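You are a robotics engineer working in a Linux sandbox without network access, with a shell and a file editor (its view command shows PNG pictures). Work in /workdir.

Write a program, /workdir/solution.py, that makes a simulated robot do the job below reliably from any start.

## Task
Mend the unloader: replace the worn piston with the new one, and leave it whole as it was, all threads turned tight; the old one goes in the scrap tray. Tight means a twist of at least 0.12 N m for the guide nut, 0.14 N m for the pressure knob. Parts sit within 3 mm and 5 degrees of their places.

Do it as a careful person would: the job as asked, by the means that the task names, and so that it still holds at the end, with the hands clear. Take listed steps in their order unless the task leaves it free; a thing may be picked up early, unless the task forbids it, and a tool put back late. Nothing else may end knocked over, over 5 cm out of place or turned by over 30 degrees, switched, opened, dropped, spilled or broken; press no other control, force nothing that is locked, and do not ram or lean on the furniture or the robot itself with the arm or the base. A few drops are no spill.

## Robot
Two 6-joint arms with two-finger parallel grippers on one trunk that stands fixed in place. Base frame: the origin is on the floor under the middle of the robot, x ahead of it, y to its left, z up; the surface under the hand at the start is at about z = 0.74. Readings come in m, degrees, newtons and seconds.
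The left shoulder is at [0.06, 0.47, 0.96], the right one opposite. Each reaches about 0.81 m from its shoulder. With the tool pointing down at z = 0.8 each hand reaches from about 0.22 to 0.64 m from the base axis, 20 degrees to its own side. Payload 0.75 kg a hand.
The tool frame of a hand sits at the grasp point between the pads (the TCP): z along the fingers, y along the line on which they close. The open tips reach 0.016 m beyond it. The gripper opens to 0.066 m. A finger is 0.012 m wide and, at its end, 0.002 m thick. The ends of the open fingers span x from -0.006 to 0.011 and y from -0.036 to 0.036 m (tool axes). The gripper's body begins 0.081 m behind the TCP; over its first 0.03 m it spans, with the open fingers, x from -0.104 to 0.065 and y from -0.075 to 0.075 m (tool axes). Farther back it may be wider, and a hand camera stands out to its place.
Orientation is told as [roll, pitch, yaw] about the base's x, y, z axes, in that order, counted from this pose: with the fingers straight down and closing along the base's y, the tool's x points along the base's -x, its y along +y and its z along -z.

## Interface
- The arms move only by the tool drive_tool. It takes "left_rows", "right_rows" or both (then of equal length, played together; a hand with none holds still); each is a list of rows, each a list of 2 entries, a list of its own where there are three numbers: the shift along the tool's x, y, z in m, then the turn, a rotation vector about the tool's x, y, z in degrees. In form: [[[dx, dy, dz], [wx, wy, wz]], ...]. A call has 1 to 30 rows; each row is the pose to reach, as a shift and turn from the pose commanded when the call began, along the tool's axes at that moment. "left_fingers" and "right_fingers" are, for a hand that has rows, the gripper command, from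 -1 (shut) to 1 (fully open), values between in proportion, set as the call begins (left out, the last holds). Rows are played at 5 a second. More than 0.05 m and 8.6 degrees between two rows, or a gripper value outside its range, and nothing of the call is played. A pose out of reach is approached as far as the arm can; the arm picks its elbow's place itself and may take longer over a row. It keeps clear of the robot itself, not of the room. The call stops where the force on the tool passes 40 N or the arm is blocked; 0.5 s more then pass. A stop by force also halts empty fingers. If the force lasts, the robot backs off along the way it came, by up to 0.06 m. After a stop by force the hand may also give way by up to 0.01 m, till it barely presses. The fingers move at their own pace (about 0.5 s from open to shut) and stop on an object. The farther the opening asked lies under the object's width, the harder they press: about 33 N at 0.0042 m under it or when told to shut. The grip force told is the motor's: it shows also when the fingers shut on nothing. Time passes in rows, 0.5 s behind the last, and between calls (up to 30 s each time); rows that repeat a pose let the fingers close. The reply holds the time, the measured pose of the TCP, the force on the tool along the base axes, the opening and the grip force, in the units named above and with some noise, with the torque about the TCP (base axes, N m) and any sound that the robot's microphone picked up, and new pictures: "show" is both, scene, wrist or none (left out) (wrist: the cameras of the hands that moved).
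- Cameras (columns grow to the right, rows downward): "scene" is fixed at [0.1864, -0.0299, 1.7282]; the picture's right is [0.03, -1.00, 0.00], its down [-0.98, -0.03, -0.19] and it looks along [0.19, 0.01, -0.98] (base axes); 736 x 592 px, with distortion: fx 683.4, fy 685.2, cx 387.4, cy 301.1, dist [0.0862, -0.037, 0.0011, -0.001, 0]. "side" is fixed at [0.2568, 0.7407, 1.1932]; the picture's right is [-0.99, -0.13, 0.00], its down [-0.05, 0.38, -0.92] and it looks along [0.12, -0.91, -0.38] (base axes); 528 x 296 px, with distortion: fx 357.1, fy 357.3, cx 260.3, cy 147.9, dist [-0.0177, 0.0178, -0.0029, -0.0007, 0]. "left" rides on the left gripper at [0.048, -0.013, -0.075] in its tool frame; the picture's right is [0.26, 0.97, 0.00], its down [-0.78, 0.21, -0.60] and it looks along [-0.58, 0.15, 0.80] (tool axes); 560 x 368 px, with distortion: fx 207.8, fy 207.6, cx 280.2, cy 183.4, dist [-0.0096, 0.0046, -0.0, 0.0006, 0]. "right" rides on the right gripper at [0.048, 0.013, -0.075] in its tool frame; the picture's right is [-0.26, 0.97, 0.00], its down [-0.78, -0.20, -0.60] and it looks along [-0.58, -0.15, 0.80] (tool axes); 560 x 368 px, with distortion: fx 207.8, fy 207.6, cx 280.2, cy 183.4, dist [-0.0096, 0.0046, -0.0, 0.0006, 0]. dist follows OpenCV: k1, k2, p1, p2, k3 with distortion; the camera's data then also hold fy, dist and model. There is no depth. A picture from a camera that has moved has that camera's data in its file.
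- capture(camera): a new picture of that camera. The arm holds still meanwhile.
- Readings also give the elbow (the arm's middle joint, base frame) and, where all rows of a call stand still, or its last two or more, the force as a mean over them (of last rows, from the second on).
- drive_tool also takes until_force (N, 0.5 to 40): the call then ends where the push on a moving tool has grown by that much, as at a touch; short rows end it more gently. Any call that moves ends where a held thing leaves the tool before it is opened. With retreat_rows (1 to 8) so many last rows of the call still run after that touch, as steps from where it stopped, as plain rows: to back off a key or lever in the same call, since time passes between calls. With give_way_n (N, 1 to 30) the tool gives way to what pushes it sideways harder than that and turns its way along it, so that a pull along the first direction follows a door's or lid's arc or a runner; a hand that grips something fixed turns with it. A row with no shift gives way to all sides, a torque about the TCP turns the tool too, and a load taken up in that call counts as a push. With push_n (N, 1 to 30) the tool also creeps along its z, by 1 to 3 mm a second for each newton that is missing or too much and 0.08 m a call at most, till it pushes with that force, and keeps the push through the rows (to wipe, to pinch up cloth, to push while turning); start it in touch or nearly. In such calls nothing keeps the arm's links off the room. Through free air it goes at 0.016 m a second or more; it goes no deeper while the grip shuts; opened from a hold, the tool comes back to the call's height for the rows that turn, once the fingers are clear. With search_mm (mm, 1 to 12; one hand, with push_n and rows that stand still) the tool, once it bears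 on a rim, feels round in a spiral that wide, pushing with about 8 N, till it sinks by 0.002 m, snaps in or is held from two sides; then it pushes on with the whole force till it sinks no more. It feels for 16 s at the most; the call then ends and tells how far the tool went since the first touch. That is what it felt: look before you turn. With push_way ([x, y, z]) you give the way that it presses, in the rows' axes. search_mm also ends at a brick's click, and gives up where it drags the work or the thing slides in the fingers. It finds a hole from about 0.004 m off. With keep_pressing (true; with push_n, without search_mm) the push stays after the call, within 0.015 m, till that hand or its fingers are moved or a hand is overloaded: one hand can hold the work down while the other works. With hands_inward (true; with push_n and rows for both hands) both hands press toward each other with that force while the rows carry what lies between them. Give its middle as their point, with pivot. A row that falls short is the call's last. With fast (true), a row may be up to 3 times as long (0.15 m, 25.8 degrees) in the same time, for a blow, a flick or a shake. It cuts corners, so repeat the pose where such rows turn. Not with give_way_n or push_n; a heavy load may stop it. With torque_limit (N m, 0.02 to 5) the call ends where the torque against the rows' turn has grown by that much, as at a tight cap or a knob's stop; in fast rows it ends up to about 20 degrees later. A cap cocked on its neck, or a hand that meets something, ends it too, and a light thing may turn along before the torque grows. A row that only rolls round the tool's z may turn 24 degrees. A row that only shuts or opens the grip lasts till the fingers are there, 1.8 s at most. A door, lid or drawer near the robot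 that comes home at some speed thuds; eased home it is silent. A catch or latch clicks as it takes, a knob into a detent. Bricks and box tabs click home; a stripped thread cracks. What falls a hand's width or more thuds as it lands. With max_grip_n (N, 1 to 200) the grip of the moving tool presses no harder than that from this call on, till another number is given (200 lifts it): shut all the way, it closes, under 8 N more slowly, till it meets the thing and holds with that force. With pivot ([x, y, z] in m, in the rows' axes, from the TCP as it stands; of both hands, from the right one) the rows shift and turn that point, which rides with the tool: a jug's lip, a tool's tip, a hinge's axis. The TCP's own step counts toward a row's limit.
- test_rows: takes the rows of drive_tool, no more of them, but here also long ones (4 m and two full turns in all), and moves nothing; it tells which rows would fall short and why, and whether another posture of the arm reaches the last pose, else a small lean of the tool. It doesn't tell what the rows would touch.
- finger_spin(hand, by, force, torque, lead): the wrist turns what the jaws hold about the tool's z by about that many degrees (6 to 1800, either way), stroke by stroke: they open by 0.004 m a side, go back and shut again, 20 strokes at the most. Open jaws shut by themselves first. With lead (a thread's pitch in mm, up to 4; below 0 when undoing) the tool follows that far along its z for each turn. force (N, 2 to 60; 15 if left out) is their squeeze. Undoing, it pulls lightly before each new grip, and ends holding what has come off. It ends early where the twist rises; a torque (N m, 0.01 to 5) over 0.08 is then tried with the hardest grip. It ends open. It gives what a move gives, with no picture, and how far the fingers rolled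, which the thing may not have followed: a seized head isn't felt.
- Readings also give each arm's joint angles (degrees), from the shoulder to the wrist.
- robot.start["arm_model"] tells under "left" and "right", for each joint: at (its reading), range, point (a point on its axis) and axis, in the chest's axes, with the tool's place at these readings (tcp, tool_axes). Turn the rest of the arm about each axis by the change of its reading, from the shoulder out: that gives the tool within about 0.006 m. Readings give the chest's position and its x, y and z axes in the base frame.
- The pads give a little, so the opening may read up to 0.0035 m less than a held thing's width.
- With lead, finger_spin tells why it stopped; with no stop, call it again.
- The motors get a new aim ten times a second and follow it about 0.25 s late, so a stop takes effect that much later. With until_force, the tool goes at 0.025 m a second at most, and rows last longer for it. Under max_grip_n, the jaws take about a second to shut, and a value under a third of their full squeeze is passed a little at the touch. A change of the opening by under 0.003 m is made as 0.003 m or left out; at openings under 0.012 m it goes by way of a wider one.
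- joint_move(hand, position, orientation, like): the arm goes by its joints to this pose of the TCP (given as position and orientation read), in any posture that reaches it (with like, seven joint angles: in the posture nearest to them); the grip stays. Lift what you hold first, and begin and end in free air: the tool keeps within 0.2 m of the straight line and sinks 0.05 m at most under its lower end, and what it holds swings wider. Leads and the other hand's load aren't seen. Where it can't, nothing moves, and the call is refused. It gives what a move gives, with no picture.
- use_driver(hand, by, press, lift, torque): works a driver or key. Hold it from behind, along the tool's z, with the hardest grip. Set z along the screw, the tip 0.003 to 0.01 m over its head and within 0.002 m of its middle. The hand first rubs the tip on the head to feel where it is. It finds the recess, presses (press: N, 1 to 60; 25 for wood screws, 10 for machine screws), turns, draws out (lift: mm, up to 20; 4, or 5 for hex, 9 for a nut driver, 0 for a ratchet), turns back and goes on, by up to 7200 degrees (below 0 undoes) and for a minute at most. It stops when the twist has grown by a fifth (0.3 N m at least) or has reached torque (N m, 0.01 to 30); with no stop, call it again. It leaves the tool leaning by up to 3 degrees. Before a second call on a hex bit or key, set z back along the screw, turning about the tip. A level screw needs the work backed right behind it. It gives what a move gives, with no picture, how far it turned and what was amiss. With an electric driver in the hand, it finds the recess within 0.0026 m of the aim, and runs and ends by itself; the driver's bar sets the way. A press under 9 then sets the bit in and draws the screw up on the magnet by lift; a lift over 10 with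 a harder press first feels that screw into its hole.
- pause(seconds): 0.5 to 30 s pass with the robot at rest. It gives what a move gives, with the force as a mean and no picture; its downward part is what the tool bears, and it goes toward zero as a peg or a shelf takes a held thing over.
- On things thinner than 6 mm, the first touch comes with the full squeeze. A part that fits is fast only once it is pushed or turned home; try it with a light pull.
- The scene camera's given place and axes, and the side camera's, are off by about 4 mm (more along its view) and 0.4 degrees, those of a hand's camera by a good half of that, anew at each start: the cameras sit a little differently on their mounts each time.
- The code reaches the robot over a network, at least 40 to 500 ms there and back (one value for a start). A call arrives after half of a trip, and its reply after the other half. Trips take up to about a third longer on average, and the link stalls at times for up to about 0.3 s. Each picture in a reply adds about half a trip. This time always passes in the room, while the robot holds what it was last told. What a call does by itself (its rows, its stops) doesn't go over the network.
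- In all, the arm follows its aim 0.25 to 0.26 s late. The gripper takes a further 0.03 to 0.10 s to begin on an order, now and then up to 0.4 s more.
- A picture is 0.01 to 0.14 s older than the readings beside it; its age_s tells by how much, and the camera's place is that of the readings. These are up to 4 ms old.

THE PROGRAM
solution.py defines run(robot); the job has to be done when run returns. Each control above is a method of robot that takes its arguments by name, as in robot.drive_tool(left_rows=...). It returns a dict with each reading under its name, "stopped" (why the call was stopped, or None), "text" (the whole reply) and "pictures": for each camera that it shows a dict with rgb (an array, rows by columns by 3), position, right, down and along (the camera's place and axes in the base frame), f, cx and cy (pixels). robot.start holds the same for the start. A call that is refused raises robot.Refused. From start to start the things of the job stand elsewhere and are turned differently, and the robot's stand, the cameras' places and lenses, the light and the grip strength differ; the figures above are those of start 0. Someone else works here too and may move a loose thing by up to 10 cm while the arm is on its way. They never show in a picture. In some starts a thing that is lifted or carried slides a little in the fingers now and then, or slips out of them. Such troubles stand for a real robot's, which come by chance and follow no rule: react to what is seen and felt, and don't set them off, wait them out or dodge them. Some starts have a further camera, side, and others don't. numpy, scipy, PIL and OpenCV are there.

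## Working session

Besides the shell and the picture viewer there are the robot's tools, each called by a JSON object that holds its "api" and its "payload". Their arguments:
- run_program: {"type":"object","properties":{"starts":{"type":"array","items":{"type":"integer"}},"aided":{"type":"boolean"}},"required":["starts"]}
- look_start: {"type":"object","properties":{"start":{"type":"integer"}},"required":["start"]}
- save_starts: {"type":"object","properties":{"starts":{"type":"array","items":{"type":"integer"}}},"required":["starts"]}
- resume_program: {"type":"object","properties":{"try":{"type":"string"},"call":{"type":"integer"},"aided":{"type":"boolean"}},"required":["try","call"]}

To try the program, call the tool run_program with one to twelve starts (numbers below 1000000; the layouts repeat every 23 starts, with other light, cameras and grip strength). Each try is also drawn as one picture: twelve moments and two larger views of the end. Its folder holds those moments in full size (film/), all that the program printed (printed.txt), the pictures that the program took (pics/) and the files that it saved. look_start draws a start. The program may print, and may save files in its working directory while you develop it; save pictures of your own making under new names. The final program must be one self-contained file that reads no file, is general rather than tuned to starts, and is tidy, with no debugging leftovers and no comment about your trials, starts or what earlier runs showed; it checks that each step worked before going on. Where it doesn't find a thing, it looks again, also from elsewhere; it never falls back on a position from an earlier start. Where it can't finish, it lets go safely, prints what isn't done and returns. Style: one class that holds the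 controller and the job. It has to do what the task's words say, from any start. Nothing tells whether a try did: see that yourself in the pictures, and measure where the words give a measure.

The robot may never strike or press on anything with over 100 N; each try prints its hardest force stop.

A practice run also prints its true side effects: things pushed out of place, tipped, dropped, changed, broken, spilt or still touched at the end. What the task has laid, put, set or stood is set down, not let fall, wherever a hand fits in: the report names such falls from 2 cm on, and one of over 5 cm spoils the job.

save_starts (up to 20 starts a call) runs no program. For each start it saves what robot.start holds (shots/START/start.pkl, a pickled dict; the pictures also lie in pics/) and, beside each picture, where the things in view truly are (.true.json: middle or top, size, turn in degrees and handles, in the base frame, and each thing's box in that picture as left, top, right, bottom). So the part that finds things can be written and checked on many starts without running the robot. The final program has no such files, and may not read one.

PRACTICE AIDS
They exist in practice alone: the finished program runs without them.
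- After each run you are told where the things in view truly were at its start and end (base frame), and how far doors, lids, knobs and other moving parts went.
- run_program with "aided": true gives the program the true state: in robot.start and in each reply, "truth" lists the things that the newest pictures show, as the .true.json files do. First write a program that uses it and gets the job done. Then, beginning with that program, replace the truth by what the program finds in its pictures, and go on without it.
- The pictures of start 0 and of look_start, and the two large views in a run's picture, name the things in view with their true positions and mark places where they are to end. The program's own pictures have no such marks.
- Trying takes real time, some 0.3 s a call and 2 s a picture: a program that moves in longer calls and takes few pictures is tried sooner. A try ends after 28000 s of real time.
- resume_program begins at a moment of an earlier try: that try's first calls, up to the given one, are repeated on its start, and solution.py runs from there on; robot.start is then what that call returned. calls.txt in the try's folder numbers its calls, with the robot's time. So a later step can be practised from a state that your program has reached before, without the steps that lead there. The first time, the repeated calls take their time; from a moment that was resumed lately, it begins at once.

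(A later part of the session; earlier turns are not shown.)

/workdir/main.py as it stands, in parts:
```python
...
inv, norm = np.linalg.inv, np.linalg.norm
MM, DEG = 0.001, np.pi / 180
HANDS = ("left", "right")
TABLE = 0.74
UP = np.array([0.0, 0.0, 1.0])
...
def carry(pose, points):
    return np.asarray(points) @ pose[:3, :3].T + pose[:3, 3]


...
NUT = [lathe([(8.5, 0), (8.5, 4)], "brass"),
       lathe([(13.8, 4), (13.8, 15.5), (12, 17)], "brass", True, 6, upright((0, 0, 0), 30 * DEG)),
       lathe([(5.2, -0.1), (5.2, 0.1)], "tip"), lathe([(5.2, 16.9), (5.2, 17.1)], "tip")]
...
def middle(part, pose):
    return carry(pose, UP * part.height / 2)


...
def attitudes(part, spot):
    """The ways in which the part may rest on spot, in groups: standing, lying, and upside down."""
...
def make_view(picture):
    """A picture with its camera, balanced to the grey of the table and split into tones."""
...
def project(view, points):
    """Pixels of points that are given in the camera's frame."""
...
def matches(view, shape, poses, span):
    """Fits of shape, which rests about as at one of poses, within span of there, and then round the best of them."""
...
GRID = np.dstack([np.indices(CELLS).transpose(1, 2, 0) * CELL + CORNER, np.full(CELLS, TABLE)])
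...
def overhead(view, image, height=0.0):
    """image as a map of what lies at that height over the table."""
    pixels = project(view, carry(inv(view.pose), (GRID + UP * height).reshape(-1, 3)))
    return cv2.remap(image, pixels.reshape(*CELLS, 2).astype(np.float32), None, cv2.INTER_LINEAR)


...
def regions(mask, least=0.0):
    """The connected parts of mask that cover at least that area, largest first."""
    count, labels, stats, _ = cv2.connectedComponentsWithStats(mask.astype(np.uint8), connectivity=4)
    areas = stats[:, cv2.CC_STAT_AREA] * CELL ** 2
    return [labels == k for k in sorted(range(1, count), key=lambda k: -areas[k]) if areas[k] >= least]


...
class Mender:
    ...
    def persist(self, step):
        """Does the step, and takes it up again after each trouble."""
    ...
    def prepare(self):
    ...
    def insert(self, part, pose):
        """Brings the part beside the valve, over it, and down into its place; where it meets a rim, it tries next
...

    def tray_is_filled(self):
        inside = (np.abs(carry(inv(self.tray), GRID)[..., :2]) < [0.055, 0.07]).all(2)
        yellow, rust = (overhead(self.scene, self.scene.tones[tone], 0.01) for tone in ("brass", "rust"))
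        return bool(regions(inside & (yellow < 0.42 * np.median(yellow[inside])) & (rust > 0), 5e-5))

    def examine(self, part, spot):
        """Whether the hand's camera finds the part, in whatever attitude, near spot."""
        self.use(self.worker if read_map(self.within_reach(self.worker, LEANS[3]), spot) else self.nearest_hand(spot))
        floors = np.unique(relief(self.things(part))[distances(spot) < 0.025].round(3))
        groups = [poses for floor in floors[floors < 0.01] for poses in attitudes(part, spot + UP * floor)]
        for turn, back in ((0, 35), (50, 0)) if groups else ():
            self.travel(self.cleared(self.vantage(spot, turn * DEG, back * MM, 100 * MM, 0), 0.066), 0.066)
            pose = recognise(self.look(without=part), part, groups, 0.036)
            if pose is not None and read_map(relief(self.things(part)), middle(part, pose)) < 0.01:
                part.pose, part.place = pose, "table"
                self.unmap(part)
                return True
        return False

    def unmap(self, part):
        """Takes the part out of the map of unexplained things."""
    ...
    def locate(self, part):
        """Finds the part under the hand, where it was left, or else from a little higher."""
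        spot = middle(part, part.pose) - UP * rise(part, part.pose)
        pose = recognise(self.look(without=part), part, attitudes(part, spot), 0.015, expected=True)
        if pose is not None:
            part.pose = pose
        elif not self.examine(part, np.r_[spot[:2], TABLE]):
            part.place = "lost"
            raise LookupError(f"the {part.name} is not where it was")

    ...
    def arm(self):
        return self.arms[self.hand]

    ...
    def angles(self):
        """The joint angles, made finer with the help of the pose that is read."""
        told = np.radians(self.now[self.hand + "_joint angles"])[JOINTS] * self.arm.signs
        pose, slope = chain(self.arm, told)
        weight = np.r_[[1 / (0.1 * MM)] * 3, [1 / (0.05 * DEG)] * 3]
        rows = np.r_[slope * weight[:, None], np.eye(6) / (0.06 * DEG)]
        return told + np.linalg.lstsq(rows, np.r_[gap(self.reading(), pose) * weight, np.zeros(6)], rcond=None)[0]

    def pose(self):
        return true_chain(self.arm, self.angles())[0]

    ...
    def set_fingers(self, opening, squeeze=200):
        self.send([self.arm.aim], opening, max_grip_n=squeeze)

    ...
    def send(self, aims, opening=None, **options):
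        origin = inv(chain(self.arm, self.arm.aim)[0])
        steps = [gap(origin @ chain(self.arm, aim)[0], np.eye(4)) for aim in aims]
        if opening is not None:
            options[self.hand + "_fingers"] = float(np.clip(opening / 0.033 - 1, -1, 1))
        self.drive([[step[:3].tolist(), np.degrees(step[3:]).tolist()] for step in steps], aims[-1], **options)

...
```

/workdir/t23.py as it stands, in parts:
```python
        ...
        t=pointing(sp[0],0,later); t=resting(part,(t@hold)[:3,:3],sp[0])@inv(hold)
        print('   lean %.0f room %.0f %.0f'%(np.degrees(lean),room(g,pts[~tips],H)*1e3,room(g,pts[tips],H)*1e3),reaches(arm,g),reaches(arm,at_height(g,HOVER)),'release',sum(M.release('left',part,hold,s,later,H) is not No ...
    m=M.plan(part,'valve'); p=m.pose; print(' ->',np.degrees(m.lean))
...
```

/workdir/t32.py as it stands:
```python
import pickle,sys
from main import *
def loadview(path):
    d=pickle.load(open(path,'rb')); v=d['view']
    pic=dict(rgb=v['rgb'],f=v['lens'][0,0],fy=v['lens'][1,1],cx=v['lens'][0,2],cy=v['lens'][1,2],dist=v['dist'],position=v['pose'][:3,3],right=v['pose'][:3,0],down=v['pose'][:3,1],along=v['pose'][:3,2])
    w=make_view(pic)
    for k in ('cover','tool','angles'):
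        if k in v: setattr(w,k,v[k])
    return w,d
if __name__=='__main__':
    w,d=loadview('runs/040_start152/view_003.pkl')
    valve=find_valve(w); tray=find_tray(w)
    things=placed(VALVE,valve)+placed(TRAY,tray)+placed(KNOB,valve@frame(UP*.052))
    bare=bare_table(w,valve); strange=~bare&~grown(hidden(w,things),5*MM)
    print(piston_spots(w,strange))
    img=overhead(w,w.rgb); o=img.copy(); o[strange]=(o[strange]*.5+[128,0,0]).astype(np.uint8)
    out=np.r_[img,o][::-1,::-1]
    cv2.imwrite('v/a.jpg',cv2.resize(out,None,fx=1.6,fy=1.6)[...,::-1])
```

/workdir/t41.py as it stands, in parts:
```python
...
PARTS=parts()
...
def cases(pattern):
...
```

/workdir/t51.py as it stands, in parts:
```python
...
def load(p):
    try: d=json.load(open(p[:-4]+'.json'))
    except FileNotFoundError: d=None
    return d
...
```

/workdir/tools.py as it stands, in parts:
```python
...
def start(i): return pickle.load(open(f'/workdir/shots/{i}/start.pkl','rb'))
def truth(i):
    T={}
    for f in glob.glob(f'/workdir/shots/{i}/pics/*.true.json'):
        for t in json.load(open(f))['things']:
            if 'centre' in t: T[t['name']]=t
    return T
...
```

```bash
cd /workdir && python - <<'E'
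s=open('main.py').read()
def rep(a,b):
    global s
    assert s.count(a)==1,a
    s=s.replace(a,b)
rep('''    def tray_is_filled(self):
        inside = (np.abs(carry(inv(self.tray), GRID)[..., :2]) < [0.055, 0.07]).all(2)
        yellow, rust = (overhead(self.scene, self.scene.tones[tone], 0.01) for tone in ("brass", "rust"))
        return bool(regions(inside & (yellow < 0.42 * np.median(yellow[inside])) & (rust > 0), 5e-5))
''','''    def in_tray(self, points):
        return (np.abs(carry(inv(self.tray), points)[..., :2]) < [0.055, 0.07]).all(-1)

    def tray_is_filled(self):
        inside = self.in_tray(GRID)
        yellow, light, rust = (overhead(self.scene, self.scene.tones[one], 0.01) for one in ("brass", "light", "rust"))
        dull = (yellow < 0.42 * np.median(yellow[inside])) | (light < 0.45 * np.median(light[inside]))
        return bool(regions(inside & dull & (rust > 0), 5e-5))
''')
rep('''                part.pose, part.place = pose, "table"
                self.unmap(part)
''','''                part.pose = pose
                part.place = "tray" if part is self.worn and self.in_tray(middle(part, pose)) else "table"
                self.unmap(part)
''')
open('main.py','w').write(s)
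E
awk 'length>120' main.py | wc -l; cp main.py main_v9.py
cat > solution.py <<'E'
import sys
sys.path.insert(0,'/workdir')
from main import *
import main
class Probe(Mender):
    blind=False
    def tray_is_filled(s):
        r=super().tray_is_filled(); print('filled',r,'blind',s.blind); return r and not s.blind
    def pick(s,part,move): print('PICK',part.name); super().pick(part,move)
def run(robot):
    for c in ('left','right'): robot.start['pictures'][c]=robot.capture(camera=c)['pictures'][c]
    s=Probe(robot); s.new.place='valve'
    for s.hand in HANDS: s.arm.aim=s.angles(); s.set_fingers(0.066); s.send([s.arm.aim]*3); robot.start['pictures'][s.hand]=robot.capture(camera=s.hand)['pictures'][s.hand]
    s.prepare()
    import cv2,json
    d=json.load(open('/workdir/runs/053_start1009/pics/000_scene.json')); d['rgb']=cv2.imread('/workdir/runs/053_start1009/pics/004_scene.png')[...,::-1]
    s.first=make_view(d)
    s.worn.place='tray'; s.worn.pose=s.tray
    s.persist(s.inspect); s.blind=True; s.persist(s.inspect); print(s.worn.place,s.worn.pose[:3,3])
E
```

```text
0
```

{"api": "resume_program", "payload": {"try": "053_start1009", "call": 348}}

```text
start 1009: the program ran to its end; ended at 704 s after 24 calls; force stops 0; side effects: none; picture: runs/058_start1009/film.png
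truly, at the start (base frame, m): new piston middle [0.425, -0.181, 0.772], turned 72.0 degrees; pressure knob middle [0.49, 0.08, 0.825], turned -90.0 degrees; scrap tray top [0.356, 0.181, 0.744], turned -111.0 degrees; piston collar middle [0.43, -0.085, 0.747], turned -90.0 degrees; brush strip middle [0.46, -0.262, 0.758], turned 0.0 degrees; brush strip middle [0.46, -0.312, 0.758], turned 0.0 degrees; brush strip middle [0.46, -0.362, 0.758], turned 0.0 degrees; scrap tray middle [0.356, 0.181, 0.753], turned -111.0 degrees; brush strip middle [0.46, -0.412, 0.758], turned 0.0 degrees
truly, at the end (base frame, m): pressure knob middle [0.49, 0.08, 0.825], turned 20.0 degrees; worn piston middle [0.355, 0.181, 0.776], turned -91.0 degrees; scrap tray top [0.356, 0.181, 0.744], turned -111.0 degrees; brush strip middle [0.46, -0.412, 0.758], turned 0.0 degrees; brush strip middle [0.46, -0.362, 0.758], turned 0.0 degrees; brush strip middle [0.46, -0.312, 0.758], turned 0.0 degrees; brush strip middle [0.46, -0.262, 0.758], turned 0.0 degrees; scrap tray middle [0.356, 0.181, 0.753], turned -111.0 degrees
filled True blind False
filled True blind True
filled True blind True
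tray [0.36525367 0.18331103 0.744     ]
```

```bash
cd /workdir && cp main.py solution.py && python -c "import solution" && grep -n -E "open\(|pickle|import " solution.py | head -12
```

```text
2:from functools import lru_cache
3:from itertools import product
4:from types import SimpleNamespace as Record
6:import cv2
7:import numpy as np
8:from scipy.ndimage import gaussian_filter1d, map_coordinates
9:from scipy.spatial import ConvexHull
10:from scipy.spatial.transform import Rotation
```

{"api": "run_program", "payload": {"starts": [2000,2001,2002,2003,2004,2005,2006,2007,2008,2009,2010,2011]}}

```text
start 2000: the program ran to its end; ended at 1236 s after 614 calls; force stops 0; side effects: none; picture: runs/059_start2000/film.png
truly, at the start (base frame, m): new piston middle [0.397, -0.166, 0.772], turned -76.0 degrees; pressure knob middle [0.44, -0.07, 0.825], turned -90.0 degrees; scrap tray top [0.455, 0.144, 0.744], turned -86.0 degrees; scrap tray middle [0.455, 0.144, 0.753], turned -86.0 degrees; piston collar middle [0.38, -0.235, 0.747], turned -90.0 degrees
truly, at the end (base frame, m): new piston middle [0.44, -0.07, 0.812], turned -106.0 degrees; valve spring middle [0.327, -0.07, 0.756], turned -79.0 degrees; guide nut middle [0.333, 0.03, 0.749], turned -67.0 degrees; pressure knob middle [0.489, -0.209, 0.773], turned 98.0 degrees; worn piston middle [0.432, 0.11, 0.776], turned -79.0 degrees; scrap tray top [0.455, 0.144, 0.744], turned -86.0 degrees; brush strip middle [0.41, -0.412, 0.758], turned 0.0 degrees; brush strip middle [0.41, -0.462, 0.758], turned 0.0 degrees; brush strip middle [0.41, -0.512, 0.758], turned 0.0 degrees; brush strip middle [0.41, -0.562, 0.758], turned 0.0 degrees; piston collar middle [0.38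, -0.235, 0.747], turned -90.0 degrees
Trouble: the guide nut slipped out of the fingers.
The guide nut did not run down its thread; it comes off again.
Trouble: the guide nut slipped out of the fingers.
The guide nut did not run down its thread; it comes off again.
The guide nut did not run down its thread; it comes off again.
The guide nut did not run down its thread; it comes off again.
Stopped: the guide nut does not take its thread. Not done: fit the guide nut, fit the spring, fit the pressure knob, check the result.

start 2001: the program ran to its end; ended at 553 s after 322 calls; force stops 0; side effects: none; picture: runs/059_start2001/film.png
truly, at the start (base frame, m): new piston middle [0.332, -0.15, 0.772], turned -164.0 degrees; pressure knob middle [0.44, -0.07, 0.825], turned -90.0 degrees; scrap tray top [0.385, 0.146, 0.744], turned -81.0 degrees; scrap tray middle [0.385, 0.146, 0.753], turned -81.0 degrees; piston collar middle [0.38, -0.235, 0.747], turned -90.0 degrees; brush strip middle [0.41, -0.412, 0.758], turned 0.0 degrees
truly, at the end (base frame, m): new piston middle [0.44, -0.07, 0.812], turned -167.0 degrees; pressure knob middle [0.44, -0.07, 0.825], turned 53.0 degrees; worn piston middle [0.355, 0.104, 0.776], turned -74.0 degrees; scrap tray top [0.385, 0.146, 0.744], turned -81.0 degrees; brush strip middle [0.41, -0.412, 0.758], turned 0.0 degrees; brush strip middle [0.41, -0.462, 0.758], turned 0.0 degrees; brush strip middle [0.41, -0.512, 0.758], turned 0.0 degrees; brush strip middle [0.41, -0.562, 0.758], turned 0.0 degrees; piston collar middle [0.38, -0.235, 0.747], turned -90.0 degrees; scrap tray middle [0.385, 0.146, 0.753], turned -81.0 degrees
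The unloader is mended.

start 2002: the program ran to its end; ended at 590 s after 293 calls; force stops 0; side effects: none; picture: runs/059_start2002/film.png
truly, at the start (base frame, m): new piston middle [0.401, 0.036, 0.772], turned 138.0 degrees; pressure knob middle [0.44, 0.13, 0.825], turned -90.0 degrees; scrap tray top [0.414, 0.326, 0.744], turned -60.0 degrees; piston collar middle [0.38, -0.035, 0.747], turned -90.0 degrees; brush strip middle [0.41, -0.212, 0.758], turned 0.0 degrees; scrap tray middle [0.414, 0.326, 0.753], turned -60.0 degrees; brush strip middle [0.41, -0.262, 0.758], turned 0.0 degrees; leaflet middle [0.648, 0.089, 0.873], turned -89.0 degrees; brush strip middle [0.41, -0.312, 0.758], turned 0.0 degrees
truly, at the end (base frame, m): new piston middle [0.44, 0.13, 0.812], turned 148.0 degrees; guide nut middle [0.44, 0.13, 0.811], turned 31.0 degrees; pressure knob middle [0.44, 0.13, 0.825], turned 106.0 degrees; worn piston middle [0.415, 0.325, 0.776], turned -76.0 degrees; scrap tray top [0.414, 0.326, 0.744], turned -60.0 degrees; brush strip middle [0.41, -0.362, 0.758], turned 0.0 degrees; brush strip middle [0.41, -0.312, 0.758], turned 0.0 degrees; scrap tray middle [0.414, 0.326, 0.753], turned -60.0 degrees; brush strip middle [0.41, -0.262, 0.758], turned 0.0 degrees; brush strip middle [0.41, -0.212, 0.758], turned 0.0 degrees
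The unloader is mended.

start 2003: the program ran to its end; ended at 682 s after 356 calls; force stops 0; side effects: none; picture: runs/059_start2003/film.png
truly, at the start (base frame, m): new piston middle [0.412, -0.188, 0.772], turned 72.0 degrees; pressure knob middle [0.44, 0.03, 0.825], turned -90.0 degrees; scrap tray top [0.352, 0.171, 0.744], turned -65.0 degrees; scrap tray middle [0.352, 0.171, 0.753], turned -65.0 degrees; piston collar middle [0.38, -0.135, 0.747], turned -90.0 degrees; leaflet middle [0.628, 0.11, 0.873], turned -84.0 degrees; brush strip middle [0.41, -0.312, 0.758], turned 0.0 degrees; brush strip middle [0.41, -0.362, 0.758], turned 0.0 degrees; brush strip middle [0.41, -0.412, 0.758], turned 0.0 degrees
truly, at the end (base frame, m): new piston middle [0.44, 0.03, 0.812], turned 101.0 degrees; valve spring middle [0.44, 0.03, 0.835], turned -72.0 degrees; guide nut middle [0.44, 0.03, 0.811], turned 98.0 degrees; pressure knob middle [0.44, 0.03, 0.825], turned 113.0 degrees; worn piston middle [0.351, 0.171, 0.776], turned -85.0 degrees; scrap tray top [0.352, 0.171, 0.744], turned -65.0 degrees; brush strip middle [0.41, -0.412, 0.758], turned 0.0 degrees; brush strip middle [0.41, -0.462, 0.758], turned 0.0 degrees; brush strip middle [0.41, -0.362, 0.758], turned 0.0 degrees; brush strip middle [0.41, -0.312, 0.758], turned 0.0 degrees; scrap tray middle [0.352, 0.171, 0.753], turned -65.0 degrees; piston collar middle [0.38, -0.135, 0.747], turned -90.0 degrees
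The unloader is mended.

start 2004: the program ran to its end; ended at 655 s after 366 calls; force stops 0; side effects: none; picture: runs/059_start2004/film.png
truly, at the start (base frame, m): new piston middle [0.276, -0.168, 0.772], turned 15.0 degrees; pressure knob middle [0.44, -0.02, 0.825], turned -90.0 degrees; scrap tray top [0.375, 0.133, 0.744], turned -98.0 degrees; piston collar middle [0.38, -0.185, 0.747], turned -90.0 degrees; scrap tray middle [0.375, 0.133, 0.753], turned -98.0 degrees; brush strip middle [0.41, -0.362, 0.758], turned 0.0 degrees; brush strip middle [0.41, -0.412, 0.758], turned 0.0 degrees; leaflet middle [0.638, -0.08, 0.873], turned -93.0 degrees; brush strip middle [0.41, -0.462, 0.758], turned 0.0 degrees
truly, at the end (base frame, m): new piston middle [0.44, -0.02, 0.812], turned 12.0 degrees; pressure knob middle [0.44, -0.02, 0.825], turned 109.0 degrees; worn piston middle [0.359, 0.103, 0.776], turned -80.0 degrees; scrap tray top [0.375, 0.133, 0.744], turned -98.0 degrees; brush strip middle [0.41, -0.412, 0.758], turned 0.0 degrees; brush strip middle [0.41, -0.462, 0.758], turned 0.0 degrees; brush strip middle [0.41, -0.362, 0.758], turned 0.0 degrees; brush strip middle [0.41, -0.512, 0.758], turned 0.0 degrees; piston collar middle [0.38, -0.185, 0.747], turned -90.0 degrees; scrap tray middle [0.375, 0.133, 0.753], turned -98.0 degrees
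The unloader is mended.

start 2005: the program ran to its end; ended at 548 s after 309 calls; force stops 0; side effects: none; picture: runs/059_start2005/film.png
truly, at the start (base frame, m): new piston middle [0.452, -0.162, 0.772], turned 19.0 degrees; pressure knob middle [0.44, -0.02, 0.825], turned -90.0 degrees; scrap tray top [0.362, 0.184, 0.744], turned -53.0 degrees; piston collar middle [0.38, -0.185, 0.747], turned -90.0 degrees; brush strip middle [0.41, -0.362, 0.758], turned 0.0 degrees; brush strip middle [0.41, -0.412, 0.758], turned 0.0 degrees; scrap tray middle [0.362, 0.184, 0.753], turned -53.0 degrees; brush strip middle [0.41, -0.462, 0.758], turned 0.0 degrees; leaflet middle [0.648, -0.061, 0.873], turned -101.0 degrees; brush strip middle [0.41, -0.512, 0.758], turned 0.0 degrees
truly, at the end (base frame, m): new piston middle [0.44, -0.02, 0.812], turned 31.0 degrees; pressure knob middle [0.44, -0.02, 0.825], turned 134.0 degrees; worn piston middle [0.348, 0.159, 0.776], turned -75.0 degrees; scrap tray top [0.362, 0.184, 0.744], turned -53.0 degrees; brush strip middle [0.41, -0.412, 0.758], turned 0.0 degrees; brush strip middle [0.41, -0.462, 0.758], turned 0.0 degrees; brush strip middle [0.41, -0.362, 0.758], turned 0.0 degrees; brush strip middle [0.41, -0.512, 0.758], turned 0.0 degrees; piston collar middle [0.38, -0.185, 0.747], turned -90.0 degrees; scrap tray middle [0.362, 0.184, 0.753], turned -53.0 degrees
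The unloader is mended.

start 2006: the program ran to its end; ended at 625 s after 342 calls; force stops 0; side effects: none; picture: runs/059_start2006/film.png
truly, at the start (base frame, m): new piston middle [0.303, -0.115, 0.772], turned 38.0 degrees; pressure knob middle [0.44, 0.03, 0.825], turned -90.0 degrees; scrap tray top [0.402, 0.218, 0.744], turned -119.0 degrees; scrap tray middle [0.402, 0.218, 0.753], turned -119.0 degrees; piston collar middle [0.38, -0.135, 0.747], turned -90.0 degrees; brush strip middle [0.41, -0.312, 0.758], turned 0.0 degrees; leaflet middle [0.649, -0.046, 0.873], turned -85.0 degrees; brush strip middle [0.41, -0.362, 0.758], turned 0.0 degrees
truly, at the end (base frame, m): new piston middle [0.44, 0.03, 0.812], turned 58.0 degrees; valve spring middle [0.441, 0.029, 0.835], turned -92.0 degrees; guide nut middle [0.44, 0.03, 0.811], turned 39.0 degrees; pressure knob middle [0.44, 0.03, 0.825], turned 34.0 degrees; worn piston middle [0.402, 0.221, 0.776], turned -75.0 degrees; scrap tray top [0.402, 0.218, 0.744], turned -119.0 degrees; brush strip middle [0.41, -0.412, 0.758], turned 0.0 degrees; brush strip middle [0.41, -0.462, 0.758], turned 0.0 degrees; brush strip middle [0.41, -0.362, 0.758], turned 0.0 degrees; brush strip middle [0.41, -0.312, 0.758], turned 0.0 degrees; scrap tray middle [0.402, 0.218, 0.753], turned -119.0 degrees; piston collar middle [0.38, -0.135, 0.747], turned -90.0 degrees
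The unloader is mended.

start 2007: the program ran to its end; ended at 637 s after 346 calls; force stops 0; side effects: none; picture: runs/059_start2007/film.png
truly, at the start (base frame, m): new piston middle [0.315, 0.009, 0.772], turned 152.0 degrees; pressure knob middle [0.44, -0.02, 0.825], turned -90.0 degrees; scrap tray top [0.421, 0.135, 0.744], turned -66.0 degrees; scrap tray middle [0.421, 0.135, 0.753], turned -66.0 degrees; piston collar middle [0.38, -0.185, 0.747], turned -90.0 degrees; brush strip middle [0.41, -0.362, 0.758], turned 0.0 degrees; leaflet middle [0.692, -0.026, 0.873], turned -102.0 degrees
truly, at the end (base frame, m): new piston middle [0.44, -0.02, 0.812], turned 140.0 degrees; pressure knob middle [0.44, -0.02, 0.825], turned 106.0 degrees; worn piston middle [0.39, 0.084, 0.776], turned -82.0 degrees; scrap tray top [0.421, 0.135, 0.744], turned -66.0 degrees; brush strip middle [0.41, -0.412, 0.758], turned 0.0 degrees; brush strip middle [0.41, -0.462, 0.758], turned 0.0 degrees; brush strip middle [0.41, -0.362, 0.758], turned 0.0 degrees; brush strip middle [0.41, -0.512, 0.758], turned 0.0 degrees; piston collar middle [0.38, -0.185, 0.747], turned -90.0 degrees; scrap tray middle [0.421, 0.135, 0.753], turned -66.0 degrees
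The unloader is mended.

start 2008: the program ran to its end; ended at 667 s after 326 calls; force stops 0; side effects: none; picture: runs/059_start2008/film.png
truly, at the start (base frame, m): new piston middle [0.39, 0.147, 0.772], turned -38.0 degrees; pressure knob middle [0.49, 0.08, 0.825], turned -90.0 degrees; scrap tray top [0.419, 0.246, 0.744], turned -89.0 degrees; piston collar middle [0.43, -0.085, 0.747], turned -90.0 degrees; scrap tray middle [0.419, 0.246, 0.753], turned -89.0 degrees; brush strip middle [0.46, -0.262, 0.758], turned 0.0 degrees; brush strip middle [0.46, -0.312, 0.758], turned 0.0 degrees; leaflet middle [0.7, 0.069, 0.873], turned -75.0 degrees; brush strip middle [0.46, -0.362, 0.758], turned 0.0 degrees
truly, at the end (base frame, m): new piston middle [0.49, 0.08, 0.812], turned -37.0 degrees; valve spring middle [0.49, 0.081, 0.835], turned -89.0 degrees; guide nut middle [0.49, 0.08, 0.811], turned 99.0 degrees; pressure knob middle [0.49, 0.08, 0.825], turned 85.0 degrees; worn piston middle [0.42, 0.249, 0.776], turned -79.0 degrees; scrap tray top [0.419, 0.246, 0.744], turned -89.0 degrees; brush strip middle [0.46, -0.412, 0.758], turned 0.0 degrees; brush strip middle [0.46, -0.362, 0.758], turned 0.0 degrees; brush strip middle [0.46, -0.312, 0.758], turned 0.0 degrees; scrap tray middle [0.419, 0.246, 0.753], turned -89.0 degrees; brush strip middle [0.46, -0.262, 0.758], turned 0.0 degrees
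The unloader is mended.

start 2009: the program ran to its end; ended at 612 s after 336 calls; force stops 0; side effects: none; picture: runs/059_start2009/film.png
truly, at the start (base frame, m): new piston middle [0.497, 0.044, 0.772], turned -107.0 degrees; pressure knob middle [0.44, -0.07, 0.825], turned -90.0 degrees; scrap tray top [0.371, 0.113, 0.744], turned -126.0 degrees; scrap tray middle [0.371, 0.113, 0.753], turned -126.0 degrees; piston collar middle [0.38, -0.235, 0.747], turned -90.0 degrees; brush strip middle [0.41, -0.412, 0.758], turned 0.0 degrees; brush strip middle [0.41, -0.462, 0.758], turned 0.0 degrees; brush strip middle [0.41, -0.512, 0.758], turned 0.0 degrees; leaflet middle [0.695, -0.068, 0.873], turned -99.0 degrees; brush strip middle [0.41, -0.562, 0.758], turned 0.0 degrees
truly, at the end (base frame, m): new piston middle [0.44, -0.07, 0.812], turned -74.0 degrees; pressure knob middle [0.44, -0.07, 0.825], turned 48.0 degrees; worn piston middle [0.354, 0.079, 0.776], turned -75.0 degrees; scrap tray top [0.371, 0.113, 0.744], turned -126.0 degrees; brush strip middle [0.41, -0.412, 0.758], turned 0.0 degrees; brush strip middle [0.41, -0.462, 0.758], turned 0.0 degrees; brush strip middle [0.41, -0.512, 0.758], turned 0.0 degrees; brush strip middle [0.41, -0.562, 0.758], turned 0.0 degrees; piston collar middle [0.38, -0.235, 0.747], turned -90.0 degrees; scrap tray middle [0.371, 0.113, 0.753], turned -126.0 degrees
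The unloader is mended.

start 2010: the program ran to its end; ended at 553 s after 319 calls; force stops 0; side effects: none; picture: runs/059_start2010/film.png
truly, at the start (base frame, m): new piston middle [0.298, -0.027, 0.772], turned 83.0 degrees; pressure knob middle [0.44, -0.07, 0.825], turned -90.0 degrees; scrap tray top [0.365, 0.103, 0.744], turned -87.0 degrees; scrap tray middle [0.365, 0.103, 0.753], turned -87.0 degrees; piston collar middle [0.38, -0.235, 0.747], turned -90.0 degrees; brush strip middle [0.41, -0.412, 0.758], turned 0.0 degrees; leaflet middle [0.635, -0.19, 0.873], turned -84.0 degrees; brush strip middle [0.41, -0.462, 0.758], turned 0.0 degrees
truly, at the end (base frame, m): new piston middle [0.44, -0.07, 0.812], turned 68.0 degrees; pressure knob middle [0.44, -0.07, 0.825], turned 117.0 degrees; worn piston middle [0.353, 0.067, 0.776], turned -74.0 degrees; scrap tray top [0.365, 0.103, 0.744], turned -87.0 degrees; brush strip middle [0.41, -0.412, 0.758], turned 0.0 degrees; brush strip middle [0.41, -0.462, 0.758], turned 0.0 degrees; brush strip middle [0.41, -0.512, 0.758], turned 0.0 degrees; brush strip middle [0.41, -0.562, 0.758], turned 0.0 degrees; piston collar middle [0.38, -0.235, 0.747], turned -90.0 degrees; scrap tray middle [0.365, 0.103, 0.753], turned -87.0 degrees
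The unloader is mended.

start 2011: the program ran to its end; ended at 649 s after 346 calls; force stops 0; side effects: none; picture: runs/059_start2011/film.png
truly, at the start (base frame, m): new piston middle [0.493, -0.006, 0.772], turned -130.0 degrees; pressure knob middle [0.49, 0.13, 0.825], turned -90.0 degrees; scrap tray top [0.359, 0.293, 0.744], turned -93.0 degrees; piston collar middle [0.43, -0.035, 0.747], turned -90.0 degrees; brush strip middle [0.46, -0.212, 0.758], turned 0.0 degrees; brush strip middle [0.46, -0.262, 0.758], turned 0.0 degrees; brush strip middle [0.46, -0.312, 0.758], turned 0.0 degrees; scrap tray middle [0.359, 0.293, 0.753], turned -93.0 degrees; brush strip middle [0.46, -0.362, 0.758], turned 0.0 degrees
truly, at the end (base frame, m): new piston middle [0.49, 0.13, 0.812], turned -121.0 degrees; valve spring middle [0.489, 0.129, 0.835], turned -85.0 degrees; guide nut middle [0.49, 0.13, 0.811], turned -9.0 degrees; pressure knob middle [0.49, 0.13, 0.825], turned 108.0 degrees; worn piston middle [0.358, 0.293, 0.776], turned -82.0 degrees; scrap tray top [0.359, 0.293, 0.744], turned -93.0 degrees; scrap tray middle [0.359, 0.293, 0.753], turned -93.0 degrees; brush strip middle [0.46, -0.362, 0.758], turned 0.0 degrees; brush strip middle [0.46, -0.312, 0.758], turned 0.0 degrees; brush strip middle [0.46, -0.262, 0.758], turned 0.0 degrees; brush strip middle [0.46, -0.212, 0.758], turned 0.0 degrees
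Trouble: the guide nut is not where it was.
The unloader is mended.
```

```bash
cd /workdir && ls runs/059_start2000/pics/*.png | xargs -n1 basename | sed 's/.png//' | tr '\n' ' '; echo; grep capture runs/059_start2000/calls.txt | awk '{print $1":"$2}' | tr '\n' ' '
```

```text
000_left 000_right 000_scene 000_side 004_scene 007_right 009_right 012_right 014_right 017_right 019_right 069_right 073_right 089_right 091_right 095_right 141_right 145_scene 147_right 150_right 155_right 157_right 161_right 173_right 176_right 177_right 184_right 188_right 190_right 193_right 196_right 212_right 216_right 218_right 222_right 224_right 313_scene 315_right 319_right 322_right 327_right 331_left 333_left 335_left 337_left 339_left 342_left 344_left 351_right 353_right 355_right 357_right 447_right 451_right 456_right 459_right 462_right 465_right 467_right 552_right 556_right 561_right 568_right 570_right 573_right 575_right 662_right 666_right 
3:8.8 5:19.4 7:23.2 9:28.6 11:32.6 13:35.8 15:39.6 53:118.3 56:124.6 69:149.7 71:151.7 74:156.8 113:234.4 116:243.4 118:248.8 121:254.5 125:260.5 127:263.5 131:271.0 141:290.1 144:296.1 145:296.6 151:308.0 155:313.9 157:316.9 160:321.9 162:324.3 177:350.9 181:356.9 183:359.9 186:365.8 188:368.6 270:540.5 272:547.0 276:555.4 279:561.9 283:569.6 287:582.6 289:586.5 291:591.8 293:595.8 295:598.9 297:603.1 299:607.3 306:625.4 308:627.8 310:630.9 312:633.2 397:805.1 401:812.4 406:820.4 409:825.5 411:828.5 414:834.2 416:837.0 498:1005.9 502:1013.1 507:1021.2 513:1030.1 515:1033.2 518:1039.0 520:1041.9 604:1213.4 608:1220.7 
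```

View /workdir/runs/059_start2000/film.png

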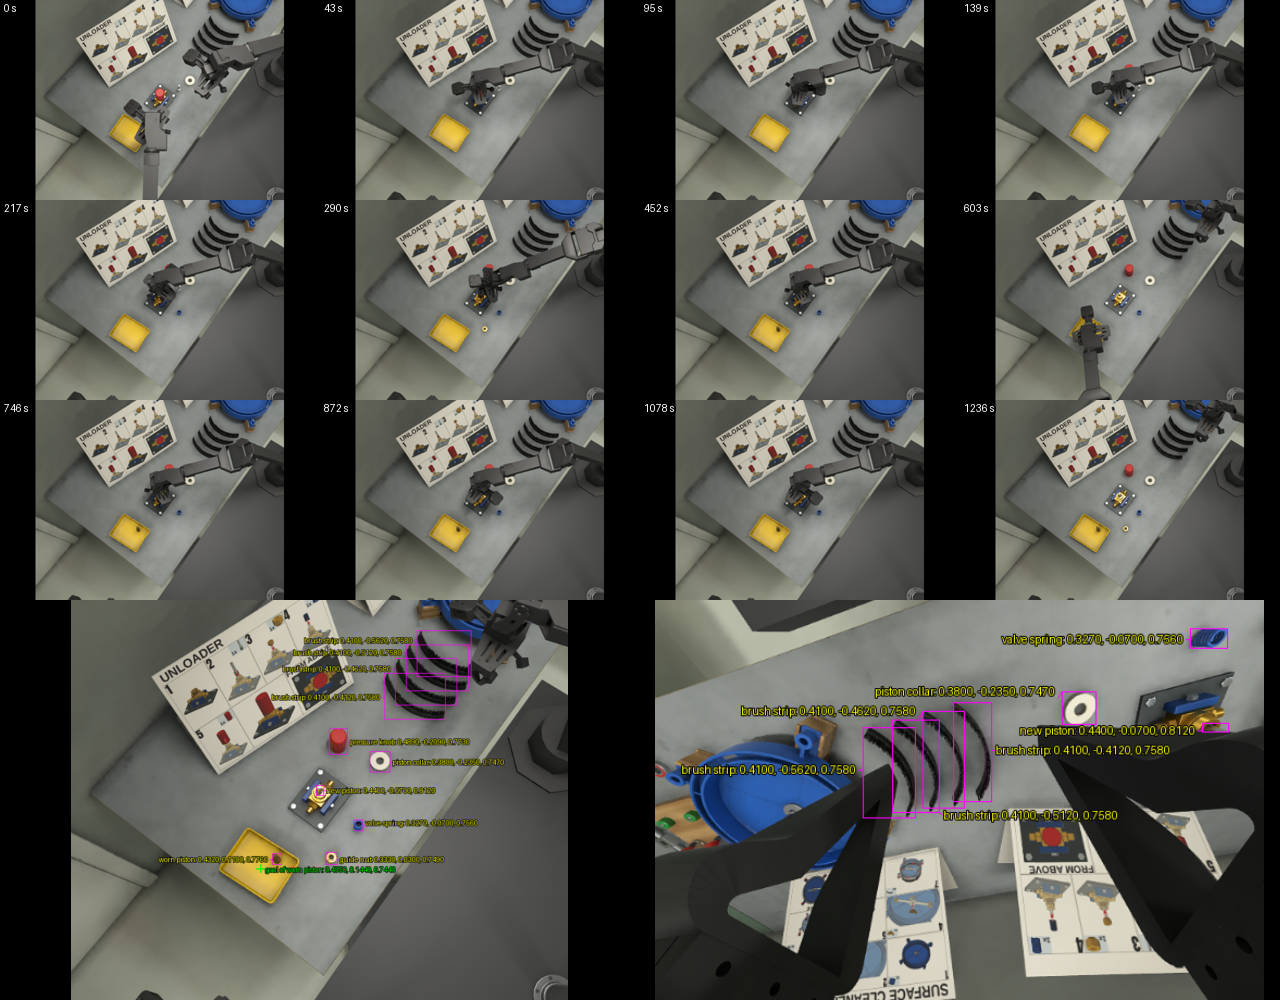

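```bash
cd /workdir && python - <<'E'
import cv2,numpy as np
r='runs/059_start2000/pics/'
names='141 147 150 155 157 161 216 218 222 224 315 319 322 327 351 353 355 357 447 451'.split()
t=[]
for n in names:
    im=cv2.resize(cv2.imread(r+n+'_right.png')[30:200,190:370],None,fx=1.6,fy=1.6,interpolation=cv2.INTER_CUBIC); cv2.putText(im,n,(4,18),0,.6,(0,255,255),2); t.append(im)
cv2.imwrite('v/a.jpg',np.vstack([np.hstack(t[i:i+5]) for i in range(0,20,5)]))
E
```

```text
(no output)
```

View /workdir/v/a.jpg

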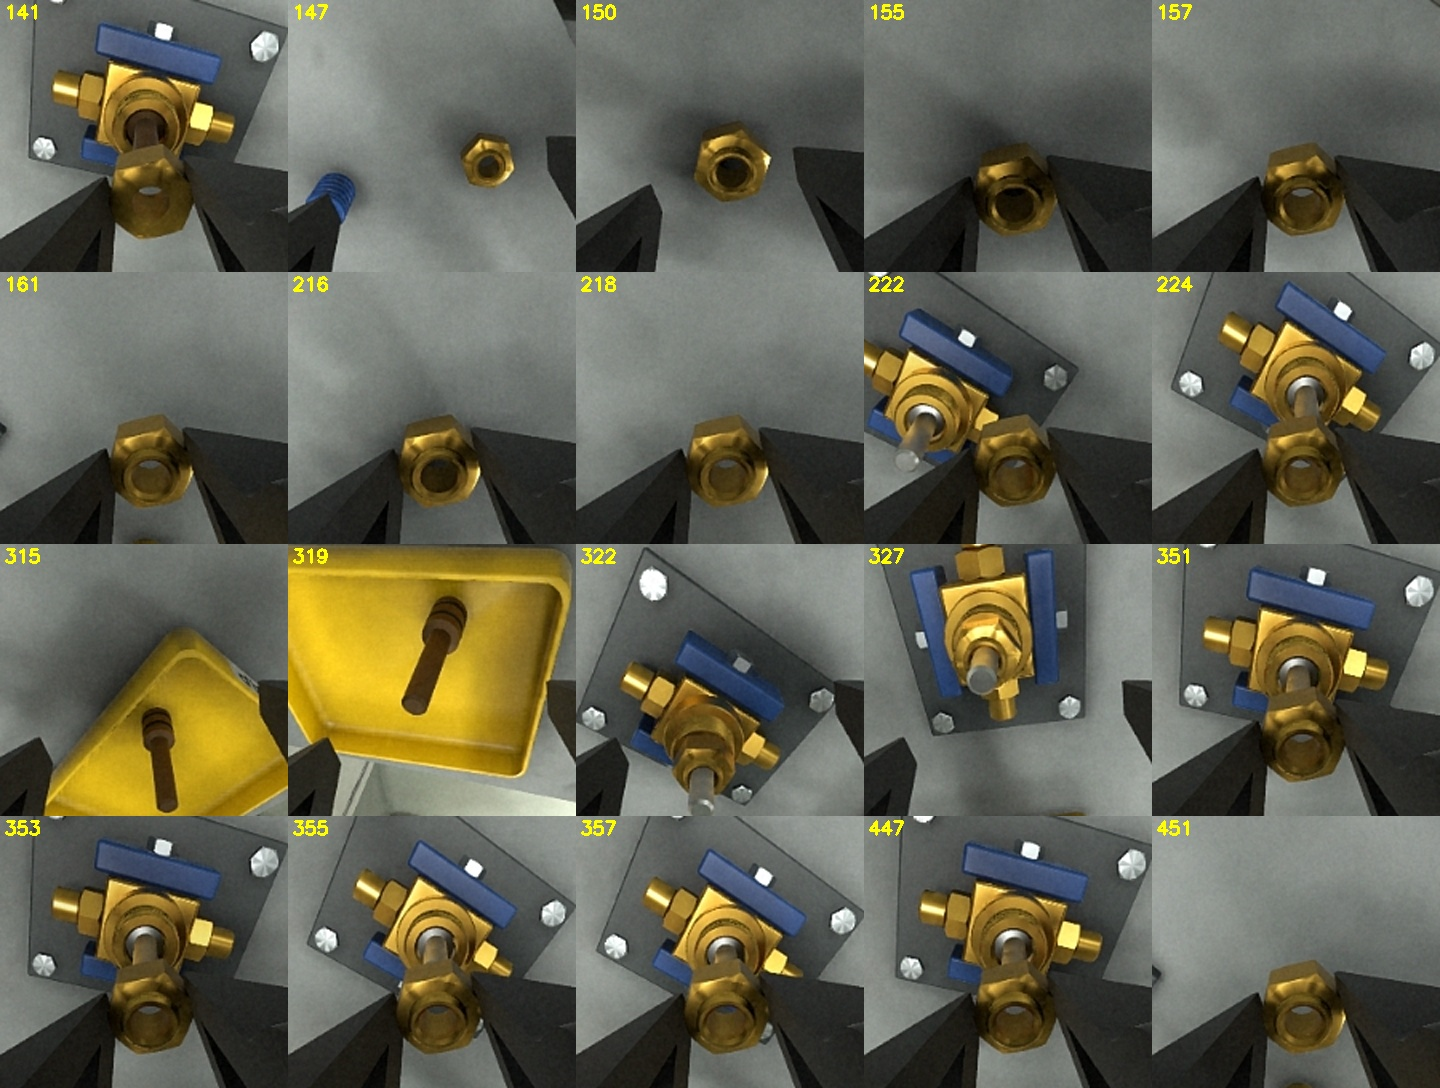

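```bash
cd /workdir && cat t41.py | head -70; ls runs/*/view_*.pkl | wc -l; nproc
```

```text
# stats of attitudes for all locate / examine views
import re,glob,sys,pickle
from main import *
from t32 import loadview
class R: pass
def parts():
    return {p.name:p for p in [make_part("pressure knob", KNOB, "red", width=39.5, pad=15, seat=52, loose=58, run=1450),
     make_part("spring", SPRING, "blue", width=20, pad=13, seat=79, squeeze=15),
     make_part("guide nut", NUT, "brass", width=23.3, pad=15, seat=62, loose=65, run=1080, flats=True),
     make_part("worn piston", WORN_PISTON, "rust", width=8.7, pad=38, seat=40, crisp=0.8,droop=4.5),
     make_part("new piston", NEW_PISTON, "green", width=8.7, pad=38, seat=40,droop=4.5,lying=GLINTING_PISTON)]}
PARTS=parts()
def frac(view,part,pose):
    own = placed([s for s in part.shape if s.tone == part.tone], inv(view.pose) @ pose)
    points = np.concatenate([s.corners + k * (s.corners.mean(0) - s.corners) for s in own for k in (0.1, 0.3)])
    pixels = project(view, points[first_hit(own + view.cover, points) < len(own)])
    values = map_coordinates(view.tones[part.tone], pixels.T[::-1], order=1)
    return (values > 0.08).sum()/len(points)
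def cases(pattern):
  for run in [f[:-8] for f in sorted(glob.glob(pattern+'/dev.txt'))]:
    L=open(run+'/dev.txt').read().split('\n')
    for l in L:
        m=re.match(r'\[(\d+) \d+s\]\s+(locate \(1\)[^e]*|examine \(\d+\) = True )est \[([^]]*)\]',l)
        f=re.match(r'\[(\d+) \d+s\]\s+!! locate LookupError\(.the (.*) is not where',l)
        if not m and not f: continue
        n=int((m or f)[1])
        try: v,d=loadview(f'{run}/view_{n:03d}.pkl')
        except FileNotFoundError: continue
        if f: c=[p for p in d['parts'] if p[0]==f[2]][0]; kind='fail'; est=None
        else:
            est=np.array([float(x) for x in m[3].split()])*MM+d['valve'][:3,3]
            kind=m[2][:3]
            if kind=='loc': c=min([p for p in d['parts'] if p[1]=='table'],key=lambda p:norm(p[2][:3,3]-est))
            else: c=[p for p in d['parts'] if p[1]=='lost'][0]
        part=PARTS[c[0]]
        t=[t for t in d['truth'] if 'centre' in t and part.name in t['name'] and 'collar' not in t['name']]
        yield Record(run=run[5:].replace('start',''),n=n,kind=kind,view=v,part=part,believed=c[2],est=est,truth=t[0] if t else None,d=d)
if __name__=='__main__':
  for c in cases(sys.argv[1]):
    part,v=c.part,c.view
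    spot=np.r_[(middle(part,c.believed) if c.kind!='exa' else c.est)[:2],TABLE]
    out=[]
    for poses in attitudes(part,spot):
        fs=matches(v,looks(part,poses[0]),poses,.015 if c.kind!='exa' else .036); x=max(fs,key=merit)
        out.append('n%3d %.2f m%3.0f t%.2f'%(x.count,x.share,merit(x),frac(v,part,x.pose)))
    off=norm(np.array(c.truth['centre'][:2])-spot[:2])*1000 if c.truth else -1
    print(c.run,c.n,c.kind,part.name[:6],'bel %3.0f'%np.degrees(np.arccos(np.clip(c.believed[2,2],-1,1))),'tilt',c.truth['tilt'] if c.truth else None,'off %.0f'%off,' | '.join(out),flush=True)
5693
2
```

```bash
cd /workdir && cat t32.py | head -20; cat > t52.py <<'E'
from t41 import *
import collections
out=[]
for c in cases('runs/0[345]*'):
    if c.part.name in('guide nut','pressure knob') and c.truth:
        out.append((c.run,c.n,c.kind,c.part.name,c.truth['tilt'],c.truth['centre'],c.truth['foot_top_z'],c.truth['yaw'],None if c.est is None else c.est,float(c.believed[2,2])))
pickle.dump(out,open('t52.pkl','wb'))
print(collections.Counter((o[3],round(o[4]/45)*45,round(o[9])) for o in out))
for o in out:
    if o[4]>135: print(o[:5],o[9])
E
python t52.py 2>&1 | head -50
```

```text
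import pickle,sys
from main import *
def loadview(path):
    d=pickle.load(open(path,'rb')); v=d['view']
    pic=dict(rgb=v['rgb'],f=v['lens'][0,0],fy=v['lens'][1,1],cx=v['lens'][0,2],cy=v['lens'][1,2],dist=v['dist'],position=v['pose'][:3,3],right=v['pose'][:3,0],down=v['pose'][:3,1],along=v['pose'][:3,2])
    w=make_view(pic)
    for k in ('cover','tool','angles'):
        if k in v: setattr(w,k,v[k])
    return w,d
if __name__=='__main__':
    w,d=loadview('runs/040_start152/view_003.pkl')
    valve=find_valve(w); tray=find_tray(w)
    things=placed(VALVE,valve)+placed(TRAY,tray)+placed(KNOB,valve@frame(UP*.052))
    bare=bare_table(w,valve); strange=~bare&~grown(hidden(w,things),5*MM)
    print(piston_spots(w,strange))
    img=overhead(w,w.rgb); o=img.copy(); o[strange]=(o[strange]*.5+[128,0,0]).astype(np.uint8)
    out=np.r_[img,o][::-1,::-1]
    cv2.imwrite('v/a.jpg',cv2.resize(out,None,fx=1.6,fy=1.6)[...,::-1])
Traceback (most recent call last):
  File "/workdir/t52.py", line 4, in <module>
    for c in cases('runs/0[345]*'):
             ~~~~~^^^^^^^^^^^^^^^^
  File "/workdir/t41.py", line 34, in cases
    else: c=[p for p in d['parts'] if p[1]=='lost'][0]
            ~~~~~~~~~~~~~~~~~~~~~~~~~~~~~~~~~~~~~~~^^^
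IndexError: list index out of range
```

```bash
cd /workdir && sed -i "s/else: c=\[p for p in d\['parts'\] if p\[1\]=='lost'\]\[0\]/else: c=([p for p in d['parts'] if p[1]=='lost'] or [min([p for p in d['parts'] if p[1]=='table'],key=lambda p:norm(p[2][:3,3]-est))])[0]/" t41.py && python t52.py 2>&1 | cut -c1-400 | head -50
```

```text
Counter({('pressure knob', 0, 1): 88, ('guide nut', 0, 1): 87, ('pressure knob', 90, 0): 62, ('guide nut', 90, 0): 33, ('pressure knob', 90, 1): 12, ('guide nut', 90, 1): 7, ('guide nut', 180, 1): 6, ('guide nut', 180, -1): 6, ('guide nut', 135, 1): 1, ('guide nut', 135, -1): 1, ('guide nut', 0, 0): 1})
('031_1', 582, 'exa', 'guide nut', 180) 0.9938542910720639
('031_1', 608, 'exa', 'guide nut', 180) 0.9938542910720639
('031_1', 620, 'exa', 'guide nut', 180) 0.9938542910720639
('049_176', 133, 'exa', 'guide nut', 180) 0.9824528255922566
('049_176', 136, 'loc', 'guide nut', 180) 0.9999999999999999
('049_176', 153, 'loc', 'guide nut', 180) -1.0
('051_172', 147, 'exa', 'guide nut', 180) 0.989845492860539
('051_172', 150, 'loc', 'guide nut', 180) -0.9999999999999999
('051_172', 167, 'loc', 'guide nut', 179) -1.0
('051_172', 171, 'loc', 'guide nut', 179) -1.0
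('051_172', 193, 'loc', 'guide nut', 180) -1.0
('051_190', 189, 'exa', 'guide nut', 156) 0.9887850835363926
('051_190', 211, 'loc', 'guide nut', 156) -0.9999999999999999
('051_190', 233, 'loc', 'guide nut', 180) -0.999911374895133
```

```bash
cd /workdir && cat > t53.py <<'E'
from t41 import *
NUTP=PARTS['guide nut']
def top(v,pose,half=15,step=.25):
    c=middle(NUTP,pose)+UP*NUTP.height/2
    g=np.arange(-half,half+.01,step)*MM
    P=np.dstack(np.meshgrid(g,g)+(np.zeros((len(g),len(g))),))+c if False else np.stack([*np.meshgrid(g,g),np.zeros((len(g),len(g)))],2)+c
    px=project(v,carry(inv(v.pose),P.reshape(-1,3))).reshape(len(g),len(g),2).astype(np.float32)
    return cv2.remap(v.rgb,px,None,cv2.INTER_CUBIC)
if __name__=='__main__':
    S=[]
    for c in cases('runs/0[345]*'):
        if c.part.name=='guide nut' and c.truth and (c.truth['tilt']<10 or c.truth['tilt']>170):
            spot=np.r_[c.truth['centre'][:2],TABLE]; spot[2]=c.truth['foot_top_z'][0] if c.truth['foot_top_z'][0]>TABLE+.003 else TABLE
            G=attitudes(NUTP,spot); fs=[max(matches(c.view,NUT,G[k],.015),key=merit) for k in (0,2)]
            v=c.view
            S.append(dict(name='%s:%d'%(c.run,c.n),kind=c.kind,flip=c.truth['tilt']>90,view={k:x for k,x in vars(v).items() if k not in('tones','colour')},fits=[(f.pose,f.count,f.share) for f in fs]))
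    pickle.dump(S,open('nuts.pkl','wb'))
    for s in S:
        m=[f[1]*f[2] for f in s['fits']]
        if s['flip'] or m[1]>.85*m[0]: print(s['name'],s['kind'],s['flip'],'%.0f %.0f'%tuple(m))
    T=[]
    for s in [s for s in S if s['flip']]+[s for s in S if not s['flip']][::2]:
        f=max(s['fits'],key=lambda f:f[1]*f[2]); im=top(Record(**s['view']),f[0])[...,::-1].copy(); cv2.putText(im,('F ' if s['flip'] else '')+s['kind'],(2,10),0,.4,(0,255,255),1); T.append(im)
    T+=[T[0]*0]*(-len(T)%11)
    cv2.imwrite('v/a.jpg',np.vstack([np.hstack(T[i:i+11]) for i in range(0,len(T),11)]))
E
python t53.py 2>&1 | head -50
```

```text
031_1:582 exa True 0 0
031_1:608 exa True 0 0
031_1:620 exa True 0 0
049_176:133 exa True 24 24
049_176:136 loc True 43 73
049_176:153 loc True 31 31
051_172:147 exa True 18 28
051_172:150 loc True 44 55
051_172:167 loc True 51 48
051_172:171 loc True 41 53
051_172:193 loc True 48 52
051_190:233 loc True 33 37
```

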